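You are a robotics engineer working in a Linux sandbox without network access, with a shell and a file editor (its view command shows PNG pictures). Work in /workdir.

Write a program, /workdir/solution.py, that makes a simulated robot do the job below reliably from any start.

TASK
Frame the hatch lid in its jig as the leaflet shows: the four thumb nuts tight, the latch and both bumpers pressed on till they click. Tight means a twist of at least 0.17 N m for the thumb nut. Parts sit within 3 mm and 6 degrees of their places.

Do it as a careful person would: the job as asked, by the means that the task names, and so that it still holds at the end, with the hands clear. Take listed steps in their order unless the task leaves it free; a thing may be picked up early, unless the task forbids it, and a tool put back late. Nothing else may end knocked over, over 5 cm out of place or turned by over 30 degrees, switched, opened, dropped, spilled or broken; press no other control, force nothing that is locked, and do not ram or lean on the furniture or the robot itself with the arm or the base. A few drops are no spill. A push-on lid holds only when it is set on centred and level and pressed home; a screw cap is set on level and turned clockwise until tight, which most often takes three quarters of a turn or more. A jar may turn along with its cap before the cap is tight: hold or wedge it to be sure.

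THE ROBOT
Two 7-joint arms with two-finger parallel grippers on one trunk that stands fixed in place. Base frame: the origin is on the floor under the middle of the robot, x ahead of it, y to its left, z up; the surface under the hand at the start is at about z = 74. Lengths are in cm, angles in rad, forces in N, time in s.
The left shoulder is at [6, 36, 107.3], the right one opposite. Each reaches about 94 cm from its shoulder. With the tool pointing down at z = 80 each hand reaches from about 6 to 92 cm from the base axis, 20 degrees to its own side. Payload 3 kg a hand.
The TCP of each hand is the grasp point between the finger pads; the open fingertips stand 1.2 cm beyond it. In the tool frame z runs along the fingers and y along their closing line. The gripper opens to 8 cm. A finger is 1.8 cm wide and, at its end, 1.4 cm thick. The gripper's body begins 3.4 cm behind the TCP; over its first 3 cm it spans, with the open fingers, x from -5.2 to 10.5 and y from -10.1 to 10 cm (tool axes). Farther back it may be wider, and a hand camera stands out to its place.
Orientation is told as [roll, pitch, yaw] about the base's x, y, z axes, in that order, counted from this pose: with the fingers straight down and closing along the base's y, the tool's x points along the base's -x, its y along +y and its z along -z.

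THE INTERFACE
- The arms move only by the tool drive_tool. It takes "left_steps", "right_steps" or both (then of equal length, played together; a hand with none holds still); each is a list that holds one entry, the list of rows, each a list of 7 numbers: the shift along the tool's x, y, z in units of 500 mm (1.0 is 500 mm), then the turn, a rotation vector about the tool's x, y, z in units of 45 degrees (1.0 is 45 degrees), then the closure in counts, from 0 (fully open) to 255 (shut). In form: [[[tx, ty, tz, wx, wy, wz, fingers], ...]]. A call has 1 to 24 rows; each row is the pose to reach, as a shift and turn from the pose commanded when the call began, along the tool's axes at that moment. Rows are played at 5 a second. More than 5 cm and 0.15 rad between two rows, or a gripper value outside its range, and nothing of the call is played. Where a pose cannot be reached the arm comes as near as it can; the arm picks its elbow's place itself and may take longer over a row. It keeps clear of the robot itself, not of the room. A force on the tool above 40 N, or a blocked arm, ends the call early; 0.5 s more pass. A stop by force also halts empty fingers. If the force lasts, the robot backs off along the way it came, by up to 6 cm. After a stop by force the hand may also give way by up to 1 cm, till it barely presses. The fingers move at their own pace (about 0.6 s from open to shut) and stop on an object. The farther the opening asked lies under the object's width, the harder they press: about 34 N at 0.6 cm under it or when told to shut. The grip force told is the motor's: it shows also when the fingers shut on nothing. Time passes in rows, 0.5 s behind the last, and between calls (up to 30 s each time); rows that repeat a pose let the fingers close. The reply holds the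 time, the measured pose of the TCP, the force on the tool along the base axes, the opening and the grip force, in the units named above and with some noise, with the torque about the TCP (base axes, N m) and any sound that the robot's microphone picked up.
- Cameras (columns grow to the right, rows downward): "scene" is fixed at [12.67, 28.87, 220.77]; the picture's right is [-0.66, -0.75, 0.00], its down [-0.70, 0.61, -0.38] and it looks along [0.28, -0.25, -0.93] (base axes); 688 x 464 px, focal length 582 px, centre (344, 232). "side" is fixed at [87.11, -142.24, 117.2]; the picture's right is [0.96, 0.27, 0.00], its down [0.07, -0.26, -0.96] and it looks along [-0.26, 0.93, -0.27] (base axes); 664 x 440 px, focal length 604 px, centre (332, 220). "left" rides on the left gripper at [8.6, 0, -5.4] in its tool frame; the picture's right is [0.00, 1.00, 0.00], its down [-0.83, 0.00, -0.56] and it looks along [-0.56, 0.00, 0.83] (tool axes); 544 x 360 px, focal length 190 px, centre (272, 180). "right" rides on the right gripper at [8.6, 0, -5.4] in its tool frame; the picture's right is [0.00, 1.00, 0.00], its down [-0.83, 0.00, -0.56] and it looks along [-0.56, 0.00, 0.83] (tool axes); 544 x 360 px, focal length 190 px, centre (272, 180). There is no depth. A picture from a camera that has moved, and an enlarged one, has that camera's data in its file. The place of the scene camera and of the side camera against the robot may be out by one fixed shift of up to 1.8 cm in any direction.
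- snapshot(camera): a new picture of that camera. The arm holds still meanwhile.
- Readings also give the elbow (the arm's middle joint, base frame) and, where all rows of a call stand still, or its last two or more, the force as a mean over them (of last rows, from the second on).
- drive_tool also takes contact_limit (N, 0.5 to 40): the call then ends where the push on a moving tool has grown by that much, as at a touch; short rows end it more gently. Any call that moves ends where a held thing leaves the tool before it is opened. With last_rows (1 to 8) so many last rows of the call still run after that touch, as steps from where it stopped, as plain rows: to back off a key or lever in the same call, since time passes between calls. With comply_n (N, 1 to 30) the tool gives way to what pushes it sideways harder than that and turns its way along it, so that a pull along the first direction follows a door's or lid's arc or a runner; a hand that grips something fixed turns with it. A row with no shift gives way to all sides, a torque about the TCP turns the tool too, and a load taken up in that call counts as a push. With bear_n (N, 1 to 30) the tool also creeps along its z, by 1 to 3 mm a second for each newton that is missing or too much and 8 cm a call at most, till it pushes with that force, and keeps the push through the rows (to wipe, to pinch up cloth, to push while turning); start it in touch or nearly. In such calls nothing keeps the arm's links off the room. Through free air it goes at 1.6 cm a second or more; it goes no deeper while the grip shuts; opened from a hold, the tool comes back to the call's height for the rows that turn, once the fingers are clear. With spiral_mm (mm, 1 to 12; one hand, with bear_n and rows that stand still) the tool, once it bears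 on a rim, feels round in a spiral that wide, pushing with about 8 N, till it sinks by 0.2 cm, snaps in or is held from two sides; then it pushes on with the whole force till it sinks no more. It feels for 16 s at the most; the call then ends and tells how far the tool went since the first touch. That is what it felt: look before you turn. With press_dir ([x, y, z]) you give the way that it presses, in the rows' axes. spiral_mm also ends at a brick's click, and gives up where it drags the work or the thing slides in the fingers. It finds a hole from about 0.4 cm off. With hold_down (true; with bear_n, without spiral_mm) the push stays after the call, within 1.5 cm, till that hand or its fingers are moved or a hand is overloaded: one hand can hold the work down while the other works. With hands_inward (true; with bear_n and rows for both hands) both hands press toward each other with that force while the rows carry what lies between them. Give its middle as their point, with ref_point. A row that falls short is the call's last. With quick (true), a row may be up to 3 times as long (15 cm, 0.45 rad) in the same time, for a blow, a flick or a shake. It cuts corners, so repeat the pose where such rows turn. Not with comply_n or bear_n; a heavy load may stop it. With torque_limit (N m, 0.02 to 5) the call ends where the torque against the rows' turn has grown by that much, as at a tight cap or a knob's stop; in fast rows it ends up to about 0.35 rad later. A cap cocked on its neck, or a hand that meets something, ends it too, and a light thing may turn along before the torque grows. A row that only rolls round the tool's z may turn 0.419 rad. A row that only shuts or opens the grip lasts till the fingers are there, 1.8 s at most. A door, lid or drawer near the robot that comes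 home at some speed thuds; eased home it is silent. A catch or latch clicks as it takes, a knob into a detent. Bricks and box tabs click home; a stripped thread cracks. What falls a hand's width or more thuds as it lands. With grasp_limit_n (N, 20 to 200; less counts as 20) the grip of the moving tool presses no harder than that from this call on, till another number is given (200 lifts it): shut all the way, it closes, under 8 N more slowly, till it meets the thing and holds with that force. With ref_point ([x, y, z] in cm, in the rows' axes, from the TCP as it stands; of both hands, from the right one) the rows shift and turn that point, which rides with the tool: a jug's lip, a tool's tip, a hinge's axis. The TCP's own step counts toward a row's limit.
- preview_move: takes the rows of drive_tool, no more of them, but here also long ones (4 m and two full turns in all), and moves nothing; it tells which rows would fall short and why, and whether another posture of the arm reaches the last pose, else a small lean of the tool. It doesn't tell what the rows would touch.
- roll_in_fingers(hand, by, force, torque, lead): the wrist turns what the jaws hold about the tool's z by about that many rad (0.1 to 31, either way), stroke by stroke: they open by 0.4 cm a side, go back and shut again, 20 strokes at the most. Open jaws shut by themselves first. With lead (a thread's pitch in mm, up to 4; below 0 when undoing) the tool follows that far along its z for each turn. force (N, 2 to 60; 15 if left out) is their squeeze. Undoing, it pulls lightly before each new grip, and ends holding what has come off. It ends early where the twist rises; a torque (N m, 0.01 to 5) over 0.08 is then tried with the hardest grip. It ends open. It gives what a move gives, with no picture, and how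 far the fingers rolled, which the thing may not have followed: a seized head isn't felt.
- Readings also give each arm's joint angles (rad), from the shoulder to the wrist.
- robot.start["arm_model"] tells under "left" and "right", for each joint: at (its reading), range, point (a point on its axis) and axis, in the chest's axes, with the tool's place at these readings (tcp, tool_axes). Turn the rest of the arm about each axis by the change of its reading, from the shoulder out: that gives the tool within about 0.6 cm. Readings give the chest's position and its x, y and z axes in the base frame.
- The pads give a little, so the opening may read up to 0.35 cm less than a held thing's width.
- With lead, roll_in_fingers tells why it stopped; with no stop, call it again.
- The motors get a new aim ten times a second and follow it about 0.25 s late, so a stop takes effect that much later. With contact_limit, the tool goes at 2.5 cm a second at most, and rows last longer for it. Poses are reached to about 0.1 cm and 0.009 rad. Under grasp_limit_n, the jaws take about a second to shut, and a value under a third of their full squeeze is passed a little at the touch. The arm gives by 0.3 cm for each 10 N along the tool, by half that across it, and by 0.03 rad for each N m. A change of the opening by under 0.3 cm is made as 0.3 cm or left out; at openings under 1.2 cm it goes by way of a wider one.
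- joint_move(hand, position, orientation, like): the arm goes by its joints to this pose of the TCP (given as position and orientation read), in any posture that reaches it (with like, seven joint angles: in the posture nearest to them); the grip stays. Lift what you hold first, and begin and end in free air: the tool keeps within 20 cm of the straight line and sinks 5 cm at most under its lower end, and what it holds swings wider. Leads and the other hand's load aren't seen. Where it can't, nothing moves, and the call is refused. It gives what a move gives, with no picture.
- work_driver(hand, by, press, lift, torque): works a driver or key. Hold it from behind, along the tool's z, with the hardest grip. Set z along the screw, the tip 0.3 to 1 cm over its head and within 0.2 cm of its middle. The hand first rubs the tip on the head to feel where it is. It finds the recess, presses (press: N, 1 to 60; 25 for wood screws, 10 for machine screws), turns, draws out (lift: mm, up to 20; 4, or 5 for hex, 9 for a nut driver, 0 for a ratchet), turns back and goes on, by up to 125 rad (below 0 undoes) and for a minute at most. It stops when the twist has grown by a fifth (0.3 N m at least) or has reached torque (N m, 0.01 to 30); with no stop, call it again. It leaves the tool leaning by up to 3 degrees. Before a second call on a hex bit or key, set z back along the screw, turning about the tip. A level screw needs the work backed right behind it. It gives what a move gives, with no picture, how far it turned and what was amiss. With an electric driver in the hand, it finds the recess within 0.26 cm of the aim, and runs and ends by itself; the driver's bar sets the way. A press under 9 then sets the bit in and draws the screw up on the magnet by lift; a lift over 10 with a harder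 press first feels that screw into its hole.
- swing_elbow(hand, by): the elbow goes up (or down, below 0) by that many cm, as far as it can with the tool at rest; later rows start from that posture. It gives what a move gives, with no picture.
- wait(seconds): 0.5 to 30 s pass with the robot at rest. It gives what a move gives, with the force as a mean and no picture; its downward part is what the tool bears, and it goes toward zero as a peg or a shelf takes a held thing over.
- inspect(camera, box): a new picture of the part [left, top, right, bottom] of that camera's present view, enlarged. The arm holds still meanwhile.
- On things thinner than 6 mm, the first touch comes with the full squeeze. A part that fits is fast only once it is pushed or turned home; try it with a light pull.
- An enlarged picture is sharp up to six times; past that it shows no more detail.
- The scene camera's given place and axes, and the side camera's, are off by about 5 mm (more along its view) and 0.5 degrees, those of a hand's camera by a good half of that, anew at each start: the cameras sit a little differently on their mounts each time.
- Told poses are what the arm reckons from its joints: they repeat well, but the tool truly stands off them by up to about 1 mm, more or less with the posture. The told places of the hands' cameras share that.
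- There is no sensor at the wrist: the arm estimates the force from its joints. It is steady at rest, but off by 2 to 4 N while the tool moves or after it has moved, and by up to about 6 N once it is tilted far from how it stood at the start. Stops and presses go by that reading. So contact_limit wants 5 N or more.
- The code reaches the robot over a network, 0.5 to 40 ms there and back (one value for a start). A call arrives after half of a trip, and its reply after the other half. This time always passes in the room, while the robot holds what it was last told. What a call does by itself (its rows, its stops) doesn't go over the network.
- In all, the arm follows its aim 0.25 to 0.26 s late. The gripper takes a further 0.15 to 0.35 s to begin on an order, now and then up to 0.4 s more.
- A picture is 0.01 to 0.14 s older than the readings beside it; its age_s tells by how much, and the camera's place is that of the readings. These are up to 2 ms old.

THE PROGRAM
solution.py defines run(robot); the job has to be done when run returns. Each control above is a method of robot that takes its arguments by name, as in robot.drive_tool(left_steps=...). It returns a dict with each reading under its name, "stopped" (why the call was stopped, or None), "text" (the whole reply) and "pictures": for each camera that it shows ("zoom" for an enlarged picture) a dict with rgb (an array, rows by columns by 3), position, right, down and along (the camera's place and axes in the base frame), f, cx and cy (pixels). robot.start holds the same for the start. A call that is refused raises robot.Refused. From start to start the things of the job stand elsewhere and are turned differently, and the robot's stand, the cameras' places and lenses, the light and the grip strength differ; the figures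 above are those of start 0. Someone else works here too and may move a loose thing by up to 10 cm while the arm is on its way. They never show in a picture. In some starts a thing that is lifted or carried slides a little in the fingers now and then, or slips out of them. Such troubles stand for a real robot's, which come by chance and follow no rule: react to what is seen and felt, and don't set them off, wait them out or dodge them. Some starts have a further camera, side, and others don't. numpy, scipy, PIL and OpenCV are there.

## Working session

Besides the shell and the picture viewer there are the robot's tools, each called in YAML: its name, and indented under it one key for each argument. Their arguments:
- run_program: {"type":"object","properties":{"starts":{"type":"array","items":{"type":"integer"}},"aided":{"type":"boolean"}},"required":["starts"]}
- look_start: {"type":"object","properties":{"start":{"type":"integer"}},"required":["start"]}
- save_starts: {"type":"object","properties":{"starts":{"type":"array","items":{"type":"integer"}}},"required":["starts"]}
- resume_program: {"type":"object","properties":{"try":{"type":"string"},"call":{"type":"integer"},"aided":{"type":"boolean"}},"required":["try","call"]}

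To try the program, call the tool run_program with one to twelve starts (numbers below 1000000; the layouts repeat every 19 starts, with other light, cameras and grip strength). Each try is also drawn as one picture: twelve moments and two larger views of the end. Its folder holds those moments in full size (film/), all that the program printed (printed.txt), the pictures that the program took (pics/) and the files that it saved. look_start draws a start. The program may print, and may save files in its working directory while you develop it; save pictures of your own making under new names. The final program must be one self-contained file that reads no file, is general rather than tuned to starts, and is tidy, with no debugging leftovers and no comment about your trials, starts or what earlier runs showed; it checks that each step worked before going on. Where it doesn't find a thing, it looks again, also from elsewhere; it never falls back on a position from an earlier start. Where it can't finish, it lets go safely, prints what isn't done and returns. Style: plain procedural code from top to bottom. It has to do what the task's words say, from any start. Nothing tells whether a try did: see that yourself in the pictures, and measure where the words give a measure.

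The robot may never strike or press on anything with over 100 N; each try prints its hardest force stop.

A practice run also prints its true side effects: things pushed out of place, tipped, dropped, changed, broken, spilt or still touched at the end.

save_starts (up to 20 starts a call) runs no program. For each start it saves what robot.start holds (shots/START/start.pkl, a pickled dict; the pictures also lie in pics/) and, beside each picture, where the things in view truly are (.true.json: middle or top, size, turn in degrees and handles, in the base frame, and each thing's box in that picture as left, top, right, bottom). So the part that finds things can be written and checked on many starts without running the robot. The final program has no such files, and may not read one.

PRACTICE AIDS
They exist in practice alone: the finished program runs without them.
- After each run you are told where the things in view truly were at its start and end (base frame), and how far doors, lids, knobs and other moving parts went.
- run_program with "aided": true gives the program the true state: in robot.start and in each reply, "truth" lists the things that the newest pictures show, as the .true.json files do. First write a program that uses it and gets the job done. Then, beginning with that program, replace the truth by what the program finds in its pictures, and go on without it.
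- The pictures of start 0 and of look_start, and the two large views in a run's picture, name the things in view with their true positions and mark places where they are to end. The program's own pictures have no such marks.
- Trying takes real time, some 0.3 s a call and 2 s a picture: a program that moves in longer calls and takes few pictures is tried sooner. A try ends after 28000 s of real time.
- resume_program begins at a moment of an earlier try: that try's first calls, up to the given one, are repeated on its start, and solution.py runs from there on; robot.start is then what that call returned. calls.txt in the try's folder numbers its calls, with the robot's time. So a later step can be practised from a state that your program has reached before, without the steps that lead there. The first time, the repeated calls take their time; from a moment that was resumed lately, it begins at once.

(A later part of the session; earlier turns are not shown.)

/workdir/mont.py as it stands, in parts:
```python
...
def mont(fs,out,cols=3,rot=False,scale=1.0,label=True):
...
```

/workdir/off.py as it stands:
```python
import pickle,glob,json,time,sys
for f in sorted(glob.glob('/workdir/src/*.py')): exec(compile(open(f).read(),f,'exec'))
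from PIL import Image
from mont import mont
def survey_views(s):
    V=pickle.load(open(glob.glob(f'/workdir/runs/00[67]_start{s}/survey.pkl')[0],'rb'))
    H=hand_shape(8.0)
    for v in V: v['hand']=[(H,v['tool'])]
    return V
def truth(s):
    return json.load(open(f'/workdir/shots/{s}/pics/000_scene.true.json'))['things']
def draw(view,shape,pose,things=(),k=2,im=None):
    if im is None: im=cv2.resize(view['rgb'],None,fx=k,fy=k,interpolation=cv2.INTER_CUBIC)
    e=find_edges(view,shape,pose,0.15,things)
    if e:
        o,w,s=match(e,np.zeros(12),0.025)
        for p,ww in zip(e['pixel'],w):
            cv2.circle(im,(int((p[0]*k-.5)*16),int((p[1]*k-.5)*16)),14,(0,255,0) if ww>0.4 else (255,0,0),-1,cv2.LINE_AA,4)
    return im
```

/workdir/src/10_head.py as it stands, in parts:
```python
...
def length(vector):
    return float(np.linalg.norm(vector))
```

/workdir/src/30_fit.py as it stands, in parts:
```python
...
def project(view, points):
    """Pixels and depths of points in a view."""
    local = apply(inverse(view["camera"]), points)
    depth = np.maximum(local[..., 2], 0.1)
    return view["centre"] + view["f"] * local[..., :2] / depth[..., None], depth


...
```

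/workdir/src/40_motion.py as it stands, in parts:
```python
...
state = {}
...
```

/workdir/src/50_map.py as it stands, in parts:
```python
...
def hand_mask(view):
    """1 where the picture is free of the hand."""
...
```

View /workdir/start0/pics/000_scene.png

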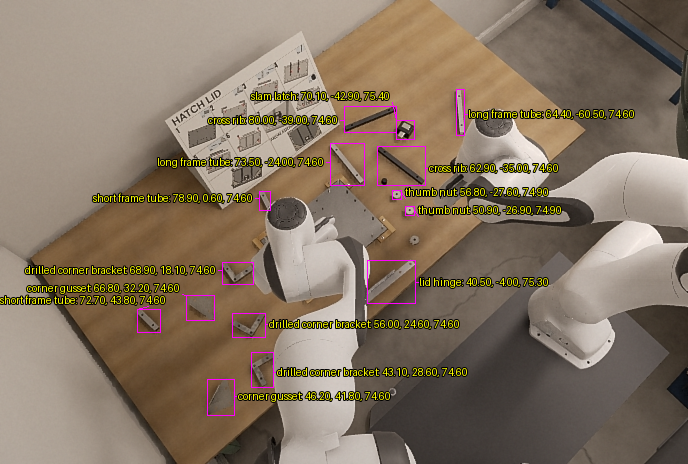

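View /workdir/start0/pics/000_side.png

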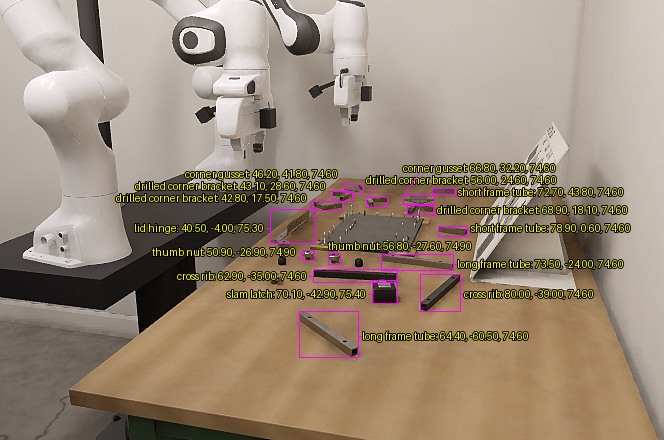

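```bash
cd /workdir && cat mont.py && ls shots/0 shots/0/pics && python3 -c "
import pickle,json,numpy as np
s=pickle.load(open('shots/0/start.pkl','rb'))
print(s.keys())
print(json.dumps(s['arm_model']['left'],default=lambda a:np.round(a,3).tolist()))
print(s['text'][:1500] if 'text' in s else '')
T=json.load(open('shots/0/pics/000_scene.true.json'))
print(T.keys()); print(T['things'][0]); print([t['name'] for t in T['things']])
"; ls runs; cat g6.py | head -90
```

```text
import sys
from PIL import Image, ImageDraw
def mont(fs,out,cols=3,rot=False,scale=1.0,label=True):
    ims=[Image.open(f).convert('RGB') if isinstance(f,str) else Image.fromarray(f) for f in fs]
    if scale!=1: ims=[i.resize((int(i.width*scale),int(i.height*scale)),Image.LANCZOS) for i in ims]
    w=max(i.width for i in ims); h=max(i.height for i in ims)
    rows=(len(ims)+cols-1)//cols
    W=Image.new('RGB',(w*cols,h*rows))
    for j,im in enumerate(ims):
        if rot: im=im.rotate(180)
        if label and isinstance(fs[j],str): ImageDraw.Draw(im).text((3,3),fs[j].split('/')[-1],fill=(255,255,0))
        W.paste(im,((j%cols)*w,(j//cols)*h))
    W.save(out)
if __name__=='__main__':
    mont(sys.argv[3:],sys.argv[1],int(sys.argv[2]))
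shots/0:
pics
start.pkl

shots/0/pics:
000_left.json
000_left.png
000_left.true.json
000_right.json
000_right.png
000_right.true.json
000_scene.json
000_scene.png
000_scene.true.json
000_side.json
000_side.png
000_side.true.json
dict_keys(['stopped', 'text', 't', 'left_position', 'left_orientation', 'left_wrist_force', 'left_ft_torque', 'left_gripper_width', 'left_finger_force', 'left_joint angles', 'left_elbow', 'right_position', 'right_orientation', 'right_wrist_force', 'right_ft_torque', 'right_gripper_width', 'right_finger_force', 'right_joint angles', 'right_elbow', 'chest position', 'chest axes', 'pictures', 'arm_model'])
{"at": [0.44349, 0.00925, 0.08255, 2.25689, -0.0007, 0.87528, 0.52691], "range": [[-2.86234, 2.86234], [-1.72788, 1.72788], [-2.86234, 2.86234], [0.10472, 3.03687], [-2.86234, 2.86234], [-0.57596, 3.12414], [-3.64774, 2.07694]], "point": [[6.0, 36.0, 0.0], [6.0, 36.0, 0.0], [6.26, 35.88, 31.6], [13.4, 31.73, 31.52], [43.46, 14.26, 13.26], [43.46, 14.26, 13.26], [51.07, 9.83, 2.56]], "axis": [[0.0, 0.0, -1.0], [0.4291, 0.9032, 0.0], [-0.0083, 0.0039, -1.0], [0.5022, 0.8648, -0.0008], [-0.6638, 0.386, 0.6406], [0.5026, 0.8645, -0.0002], [-0.0001, 0.0003, 1.0]], "slides": [false, false, false, false, false, false, false], "tcp": [51.07, 9.83, -7.44], "tool_axes": [[-1.0, -0.0003, -0.0001], [-0.0003, 1.0, -0.0003], [0.0001, -0.0003, -1.0]]}
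t: 0.0
left_position: [51.07, 9.83, 99.86]
left_orientation: [0.0, 0.0, 0.0]
left_wrist_force: [0.0, 0.0, 0.0]
left_ft_torque: [0.0, 0.0, 0.0]
left_gripper_width: 8.0
left_finger_force: 0.1
left_joint angles: [0.443, 0.009, 0.082, 2.257, 0.0, 0.874, 0.527]
left_elbow: [13.4, 31.7, 138.81]
right_position: [40.62, -31.97, 97.69]
right_orientation: [0.0, 0.002, 0.0]
right_wrist_force: [0.0, 0.0, 0.0]
right_ft_torque: [0.0, 0.0, 0.0]
right_gripper_width: 8.0
right_finger_force: 0.0
right_joint angles: [0.051, -0.482, 0.07, 2.819, 0.045, 0.805, 0.082]
right_elbow: [-1.39, -35.78, 139.1]
chest position: [-0.01, 0.0, 107.3]
chest axes: [[1.0, 0.0, 0.0], [0.0, 1.0, 0.0], [0.0, 0.0, 1.0]]
dict_keys(['time_s', 'things'])
{'name': 'drilled corner bracket', 'centre': [42.8, 17.5, 74.6], 'size': [6.0, 6.0, 1.3], 'yaw': 45.0, 'tilt': 0, 'foot_top_z': [74.0, 75.3]}
['drilled corner bracket', 'drilled corner bracket', 'drilled corner bracket', 'drilled corner bracket', 'long frame tube', 'short frame tube', 'cross rib', 'corner gusset', 'long frame tube', 'short frame tube', 'cross rib', 'corner gusset', 'lid hinge', 'slam latch', 'thumb nut', 'thumb nut']
002_start0
003_start0
004_start0
005_start0
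006_start0
006_start1
006_start2
006_start3
006_start4
006_start5
006_start6
006_start7
006_start8
006_start9
007_start10
007_start11
007_start12
007_start13
007_start14
007_start15
007_start16
007_start17
007_start18
exec(open('g2.py').read())
CAL={'left':nudge([.0992,-.0633,.30,-.0023,.0038,-.0032]),'right':nudge([.0185,.1319,.01,-.0003,-.0011,-.0026])}
def views(tag): return [toview(d,CAL[d['hand']]) for d in D if d['tag']==tag]
def gfit(make,par,pose,V,fixed=(),search=(.3,.3,0,0,0,.03)):
    names=[n for n in par if n not in fixed]; par=dict(par)
    pose,q,n,_=fit(make(**par),pose,V,search,[1,1,.1,0,0,.1])
    for blur in (.08,.06,.04,.03,.02,.015,.015):
        sh=make(**par); pert=[make(**{**par,n:par[n]+1e-5}) for n in names]
        A=[];b=[];W=[]
        for i,v in enumerate(V):
            p=fit(sh,pose,[v],[0]*6,[.02,.02,.001,0,0,.001])[0]
            e=find_edges(v,sh,p,0.3,())
            if not e: continue
            o,w,s=match(e,np.zeros(12),blur); o=o+e['slopes'][:,:6]@between(pose,p)
            eye=apply(inverse(p),v['camera'][:3,3]); P0=outline_points(sh,eye)[0]; cols=[]
            for q in pert:
                P1=outline_points(q,eye)[0]
                cols.append(((P1-P0)[e['index']]/1e-5*e['slopes'][:,:3]).sum(1) if P1.shape==P0.shape else np.zeros(len(o)))
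            per=np.zeros((len(o),3*len(V))); per[:,3*i:3*i+3]=e['slopes'][:,:3]
            A.append(np.c_[e['slopes'][:,:6],per,np.array(cols).T]); b.append(o); W.append(w/s**2)
        A=np.concatenate(A);b=np.concatenate(b);W=np.concatenate(W)
        give=np.r_[1,1,.1,1e-6,1e-6,.1,np.full(3*len(V),.006),np.full(len(names),.05)]
        x=np.linalg.solve((A.T*W)@A+np.diag(give**-2.),(A.T*W)@b)
        pose=pose@nudge(x[:6])
        for n,d in zip(names,x[-len(names):]): par[n]+=d
    print(make.__name__,{k:round(float(v),3) for k,v in par.items()},pose[:3,3].round(3),round(np.degrees(heading(pose)),2))
    sh=make(**par)
    return [draw(v,sh,fit(sh,pose,[v],[0]*6,[.03,.03,.001,0,0,.001])[0],k=1) for v in V]
def tube(L,w,h,a,r):
    s=new_shape(); o=rectangle(-L/2,L/2,-w/2,w/2); add_outline(s,o,h); add_outline(s,o,0); add_prism(s,o,0,h)
    for x in (-a,a): add_ring(s,x,0,h,r)
    return s
def bracket(e,w,h,a,r):
    s=new_shape(); k=w/2; o=[(-k,-k),(e,-k),(e,k),(k,k),(k,e),(-k,e)]; add_outline(s,o,h); add_outline(s,o,0)
    add_prism(s,rectangle(-k,e,-k,k),0,h); add_prism(s,rectangle(-k,k,-k,e),0,h)
    for x,y in ((0,0),(a,0),(0,a)): add_ring(s,x,y,h,r)
    return s
def gusset(k,e,c,t,a,r,d0,d1,l,h):
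    s=new_shape(); o=[(-k,-k),(e,-k),(e,c),(c,e),(-k,e)]; add_outline(s,o,t); add_prism(s,o,0,t)
    for x,y in ((0,0),(a,0),(0,a)): add_ring(s,x,y,t,r)
    o=[((d-m)*.7071,(d+m)*.7071) for d,m in rectangle(d0,d1,-l,l)]; add_outline(s,o,h); add_prism(s,o,0,h)
    for p in o: add_line(s,(*p,t),(*p,h),.2)
    return s
def hinge(L,x0,x1,t,a,b,r,d0,d1,l,h):
    s=new_shape(); o=rectangle(x0,x1,-L,L); add_outline(s,o,t); add_prism(s,o,0,t)
    for y in (-a,-b,b,a): add_ring(s,0,y,t,r)
    o=rectangle(d0,d1,-l,l); add_outline(s,o,h); add_prism(s,o,0,h); add_prism(s,rectangle(d0-.2,d1+.2,-l,l),0,.6)
    for p in o: add_line(s,(*p,.6),(*p,h),.2)
    return s
def nut(h,rt,r,R,z1,z0,rc):
    s=new_shape(); add_ring(s,0,0,h,rt,36); add_ring(s,0,0,h,r); add_post(s,0,0,z0,z1,R,R); add_post(s,0,0,0,z0,rc,rc); add_ring(s,0,0,0,rc); add_ring(s,0,0,z0,R,30)
    return s
def bumper(r,z1,r2,z2,r3,h,z0):
    s=new_shape(); add_ring(s,0,0,0,r,30); add_post(s,0,0,0,z0,r,r); add_post(s,0,0,z0,z2,r,r2); add_post(s,0,0,z2,h,r2,r3); add_ring(s,0,0,h,r3,24)
    return s
def latch(bx0,bx1,by,bz,px0,px1,py,pz,tx,ty,tz,ux,uy,uz):
    s=new_shape(); o=rectangle(bx0,bx1,-by,by); add_outline(s,o,0); add_prism(s,o,0,bz)
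    for p in o: add_line(s,(*p,0),(*p,bz),.2)
    o=rectangle(px0,px1,-py,py); add_outline(s,o,pz); add_prism(s,o,uz,pz)
    o=rectangle(tx,-ux-.1,-ty,ty); add_outline(s,o,tz); add_prism(s,o,tz-.7,tz)
    o=rectangle(-ux,ux,-uy,uy); add_prism(s,o,bz,uz); 
    return s
r=np.radians
def at(x,y,yaw,dx=0,dy=0,z=73.98): return frame(x,y,z,r(yaw))@frame(dx,dy)
I=[]
I+=gfit(tube,dict(L=6.9,w=1.27,h=1.27,a=2,r=.33),at(72.7,43.8,-173),views('short'))[1:2]
gfit(tube,dict(L=14.9,w=1.27,h=1.27,a=5,r=.33),at(64.4,-60.5,-41),views('long'))
gfit(tube,dict(L=16.2,w=1.27,h=1.27,a=6,r=.33),at(62.9,-35,-173),views('rib'))
gfit(bracket,dict(e=5.36,w=1.27,h=1.27,a=3.6,r=.33),at(56,24.6,-70,-2.36,-2.36),views('bracket'))
I+=gfit(gusset,dict(k=.8,e=5.8,c=.2,t=.25,a=3.6,r=.33,d0=4.0,d1=4.25,l=2.6,h=1.3),at(46.2,41.8,-21,-2.5,-2.5),views('gusset'))[1:5:3]
I+=gfit(hinge,dict(L=13.8,x0=-.8,x1=.8,t=.25,a=12.9,b=9.3,r=.33,d0=.95,d1=1.15,l=8,h=2.6),at(40.5,-4,-2,-.3),views('hinge'),search=(.3,.3,0,0,0,.015))[5:9:3]
I+=gfit(nut,dict(h=1.8,rt=1.08,r=.32,R=1.22,z1=1.7,z0=.9,rc=.45),at(50.9,-26.9,0),views('nut'))[1:2]
V=views('bumper'); 
c=[]
for v in V:
    m=(v['rgb'].max(2)<45).astype(np.uint8); n,lab,st,ce=cv2.connectedComponentsWithStats(m); k=1+np.argmin(np.linalg.norm(ce[1:]-[272,180],axis=1)+1e3*(st[1:,4]<500))
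    d=v['camera'][:3,:3]@np.r_[(ce[k]-v['centre'])/v['f'],1]; c.append(v['camera'][:3,3]+d*(74.8-v['camera'][2,3])/d[2])
c=np.median(c,0); print(c)
I+=gfit(bumper,dict(r=.85,z1=.5,z0=.7,r2=.8,z2=1.4,r3=.55,h=1.75),at(c[0],c[1],0),V,fixed=['z1','z0'])[1:5:3]
I+=gfit(latch,dict(bx0=-1.7,bx1=1.7,by=2,bz=.7,px0=-.5,px1=1.1,py=1.1,pz=2.85,tx=-3.5,ty=.65,tz=2.2,ux=1.7,uy=2,uz=2.7),at(70.1,-42.9,-162+90,0.9),views('latch'),fixed=['ux','uy','uz','bz'])[1:5]
mont(I,'/tmp/a.png')
```

```bash
cd /workdir && ls /tmp/det*.pkl; cat > t_rel.py <<'E'
from off import *
res={}
for f in glob.glob('/tmp/det*.pkl'): res.update(pickle.load(open(f,'rb')))
print(sorted(res))
for s in sorted(res):
    lid=res[s][0]; T=truth(s); P=np.array([t['centre'][:2] for t in T])-lid[:2,3]
    far=[(t['name'][:12],t['centre'][:2],round(min(length(np.array(t['centre'][:2])-(6,36*k)) for k in(1,-1)),1)) for t in T if min(length(np.array(t['centre'][:2])-(6,36*k)) for k in(1,-1))>77]
    print(s,lid[:2,3].round(),P.min(0).round(),P.max(0).round(),far)
state['table']=74.0
ims=[]
for s in (0,2,8,12,13,6):
    V=survey_views(s); area=(15,115,-80,80)
    x,y=np.meshgrid(np.arange(area[0],area[1],.4),np.arange(area[2],area[3],.4),indexing='ij'); pts=np.dstack([x,y,x*0+74])
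    out=np.zeros(x.shape+(3,),np.uint8); best=np.full(x.shape,1e9)
    for v in V:
        px=(project(v,pts)[0]-.5).astype(np.float32); seen=cv2.remap(hand_mask(v),px,None,cv2.INTER_NEAREST)>0
        d=np.linalg.norm(pts-v['camera'][:3,3],axis=2); m=seen&(d<best); best[m]=d[m]
        out[m]=cv2.remap(v['rgb'],px,None,cv2.INTER_LINEAR)[m]
    ims.append(np.ascontiguousarray(out[::-1,::-1]))
mont(ims,'/tmp/a.png',3)
E
python3 t_rel.py
```

```text
/tmp/det0.pkl
/tmp/det10.pkl
[0, 1, 2, 3, 4, 5, 6, 7, 8, 9, 10, 11, 12, 13, 14, 15, 16, 17, 18]
0 [61. -5.] [-20. -55.] [19. 49.] [('short frame ', [78.9, 0.6], 81.0)]
1 [61.  5.] [-24. -44.] [25. 52.] [('drilled corn', [85.9, 39.3], 80.0), ('long frame t', [76.9, 3.7], 77.9)]
2 [71.  5.] [-23. -38.] [20. 46.] [('cross rib', [89.4, -18.9], 85.1), ('thumb nut', [90.7, -32.4], 84.8)]
3 [66. 10.] [-18. -55.] [18. 50.] [('long frame t', [82.4, 10.3], 80.6), ('short frame ', [84.4, 23.3], 79.4)]
4 [61.  0.] [-16. -52.] [26. 50.] [('long frame t', [77.3, 3.2], 78.5), ('cross rib', [87.4, -25.6], 82.1)]
5 [66. -0.] [-19. -47.] [17. 45.] [('cross rib', [83.1, -7.8], 82.1)]
6 [51.  5.] [-20. -48.] [24. 52.] []
7 [66. -1.] [-19. -39.] [21. 55.] [('drilled corn', [83.8, 21.0], 79.2), ('short frame ', [83.8, 8.0], 82.7), ('cross rib', [87.0, -39.9], 81.1)]
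8 [46. -0.] [-19. -51.] [20. 49.] []
9 [66. 10.] [-20. -50.] [22. 47.] [('drilled corn', [83.7, 28.1], 78.1), ('drilled corn', [83.3, 48.1], 78.2), ('drilled corn', [84.7, 11.4], 82.5), ('drilled corn', [88.0, 37.5], 82.0), ('cross rib', [85.9, -23.6], 80.9), ('slam latch', [83.8, -9.4], 82.2)]
10 [66. -5.] [-18. -43.] [18. 46.] [('drilled corn', [83.7, 9.2], 82.2), ('long frame t', [83.9, -48.9], 79.0), ('thumb nut', [80.3, -10.5], 78.6)]
11 [51.  5.] [-19. -51.] [24. 50.] []
12 [66. 15.] [-19. -44.] [20. 50.] [('drilled corn', [86.3, 42.0], 80.5)]
13 [71. -0.] [-21. -51.] [18. 50.] [('drilled corn', [87.3, -4.7], 87.1), ('short frame ', [89.2, 16.7], 85.4), ('cross rib', [83.7, -25.4], 78.4), ('long frame t', [88.4, -38.9], 82.5), ('corner gusse', [86.1, 41.4], 80.3)]
14 [66. -5.] [-17. -52.] [20. 45.] [('drilled corn', [83.1, 5.6], 82.9), ('drilled corn', [83.7, 16.5], 80.1), ('thumb nut', [85.9, -16.1], 82.3)]
15 [61. -0.] [-24. -46.] [15. 50.] [('drilled corn', [76.1, 2.7], 77.6)]
16 [66.  5.] [-19. -49.] [25. 55.] [('drilled corn', [91.7, 33.0], 85.8), ('slam latch', [84.1, -35.3], 78.1)]
17 [66. 15.] [-20. -41.] [24. 45.] [('drilled corn', [81.9, 16.9], 78.3), ('cross rib', [81.0, -6.1], 80.7), ('corner gusse', [90.3, 41.1], 84.5), ('long frame t', [87.1, -25.3], 81.8)]
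18 [61. -0.] [-18. -46.] [18. 49.] [('drilled corn', [78.6, 8.7], 77.6)]
```

View /tmp/a.png

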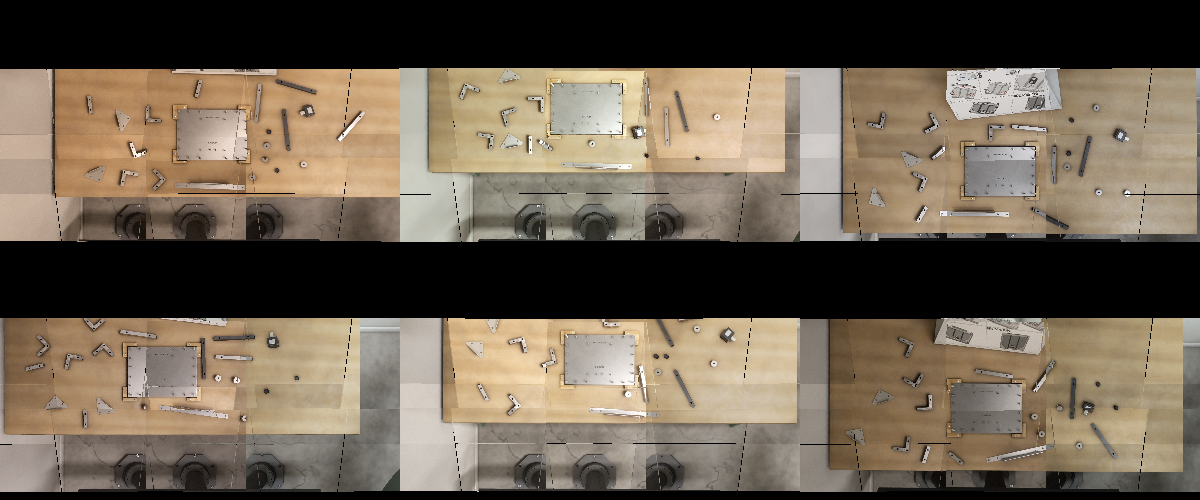

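```bash
cd /workdir && cat > t_leaf.py <<'E'
from off import *
S=pickle.load(open('shots/0/start.pkl','rb'))['pictures']
def ray(p,u,v): 
    d=np.array(p['along'])+(u-p['cx'])/p['f']*np.array(p['right'])+(v-p['cy'])/p['f']*np.array(p['down']); return np.array(p['position']),d/length(d)
def tri(a,b):
    A=sum(np.eye(3)-np.outer(d,d) for o,d in(a,b)); return np.linalg.solve(A,sum((np.eye(3)-np.outer(d,d))@o for o,d in(a,b)))
for a,b in (((303,31),(570,143)),((163,122),(553,122)),((221,208),(461,214)),((343,126),(470,281))):
    print(tri(ray(S['scene'],*a),ray(S['side'],*b)).round(1))
ims=[]
for s in range(19):
    P=pickle.load(open(f'shots/{s}/start.pkl','rb'))['pictures']
    if 'side' in P: ims.append(cv2.resize(P['side']['rgb'],(400,265),interpolation=cv2.INTER_AREA))
print(len(ims)); mont(ims[:9],'/tmp/a.png',3)
E
python3 t_leaf.py
```

```text
[ 98.8 -31.7 101.7]
[ 99.5  11.  101. ]
[81.3 10.9 77.9]
[ 83.5 -31.9  74.9]
19
```

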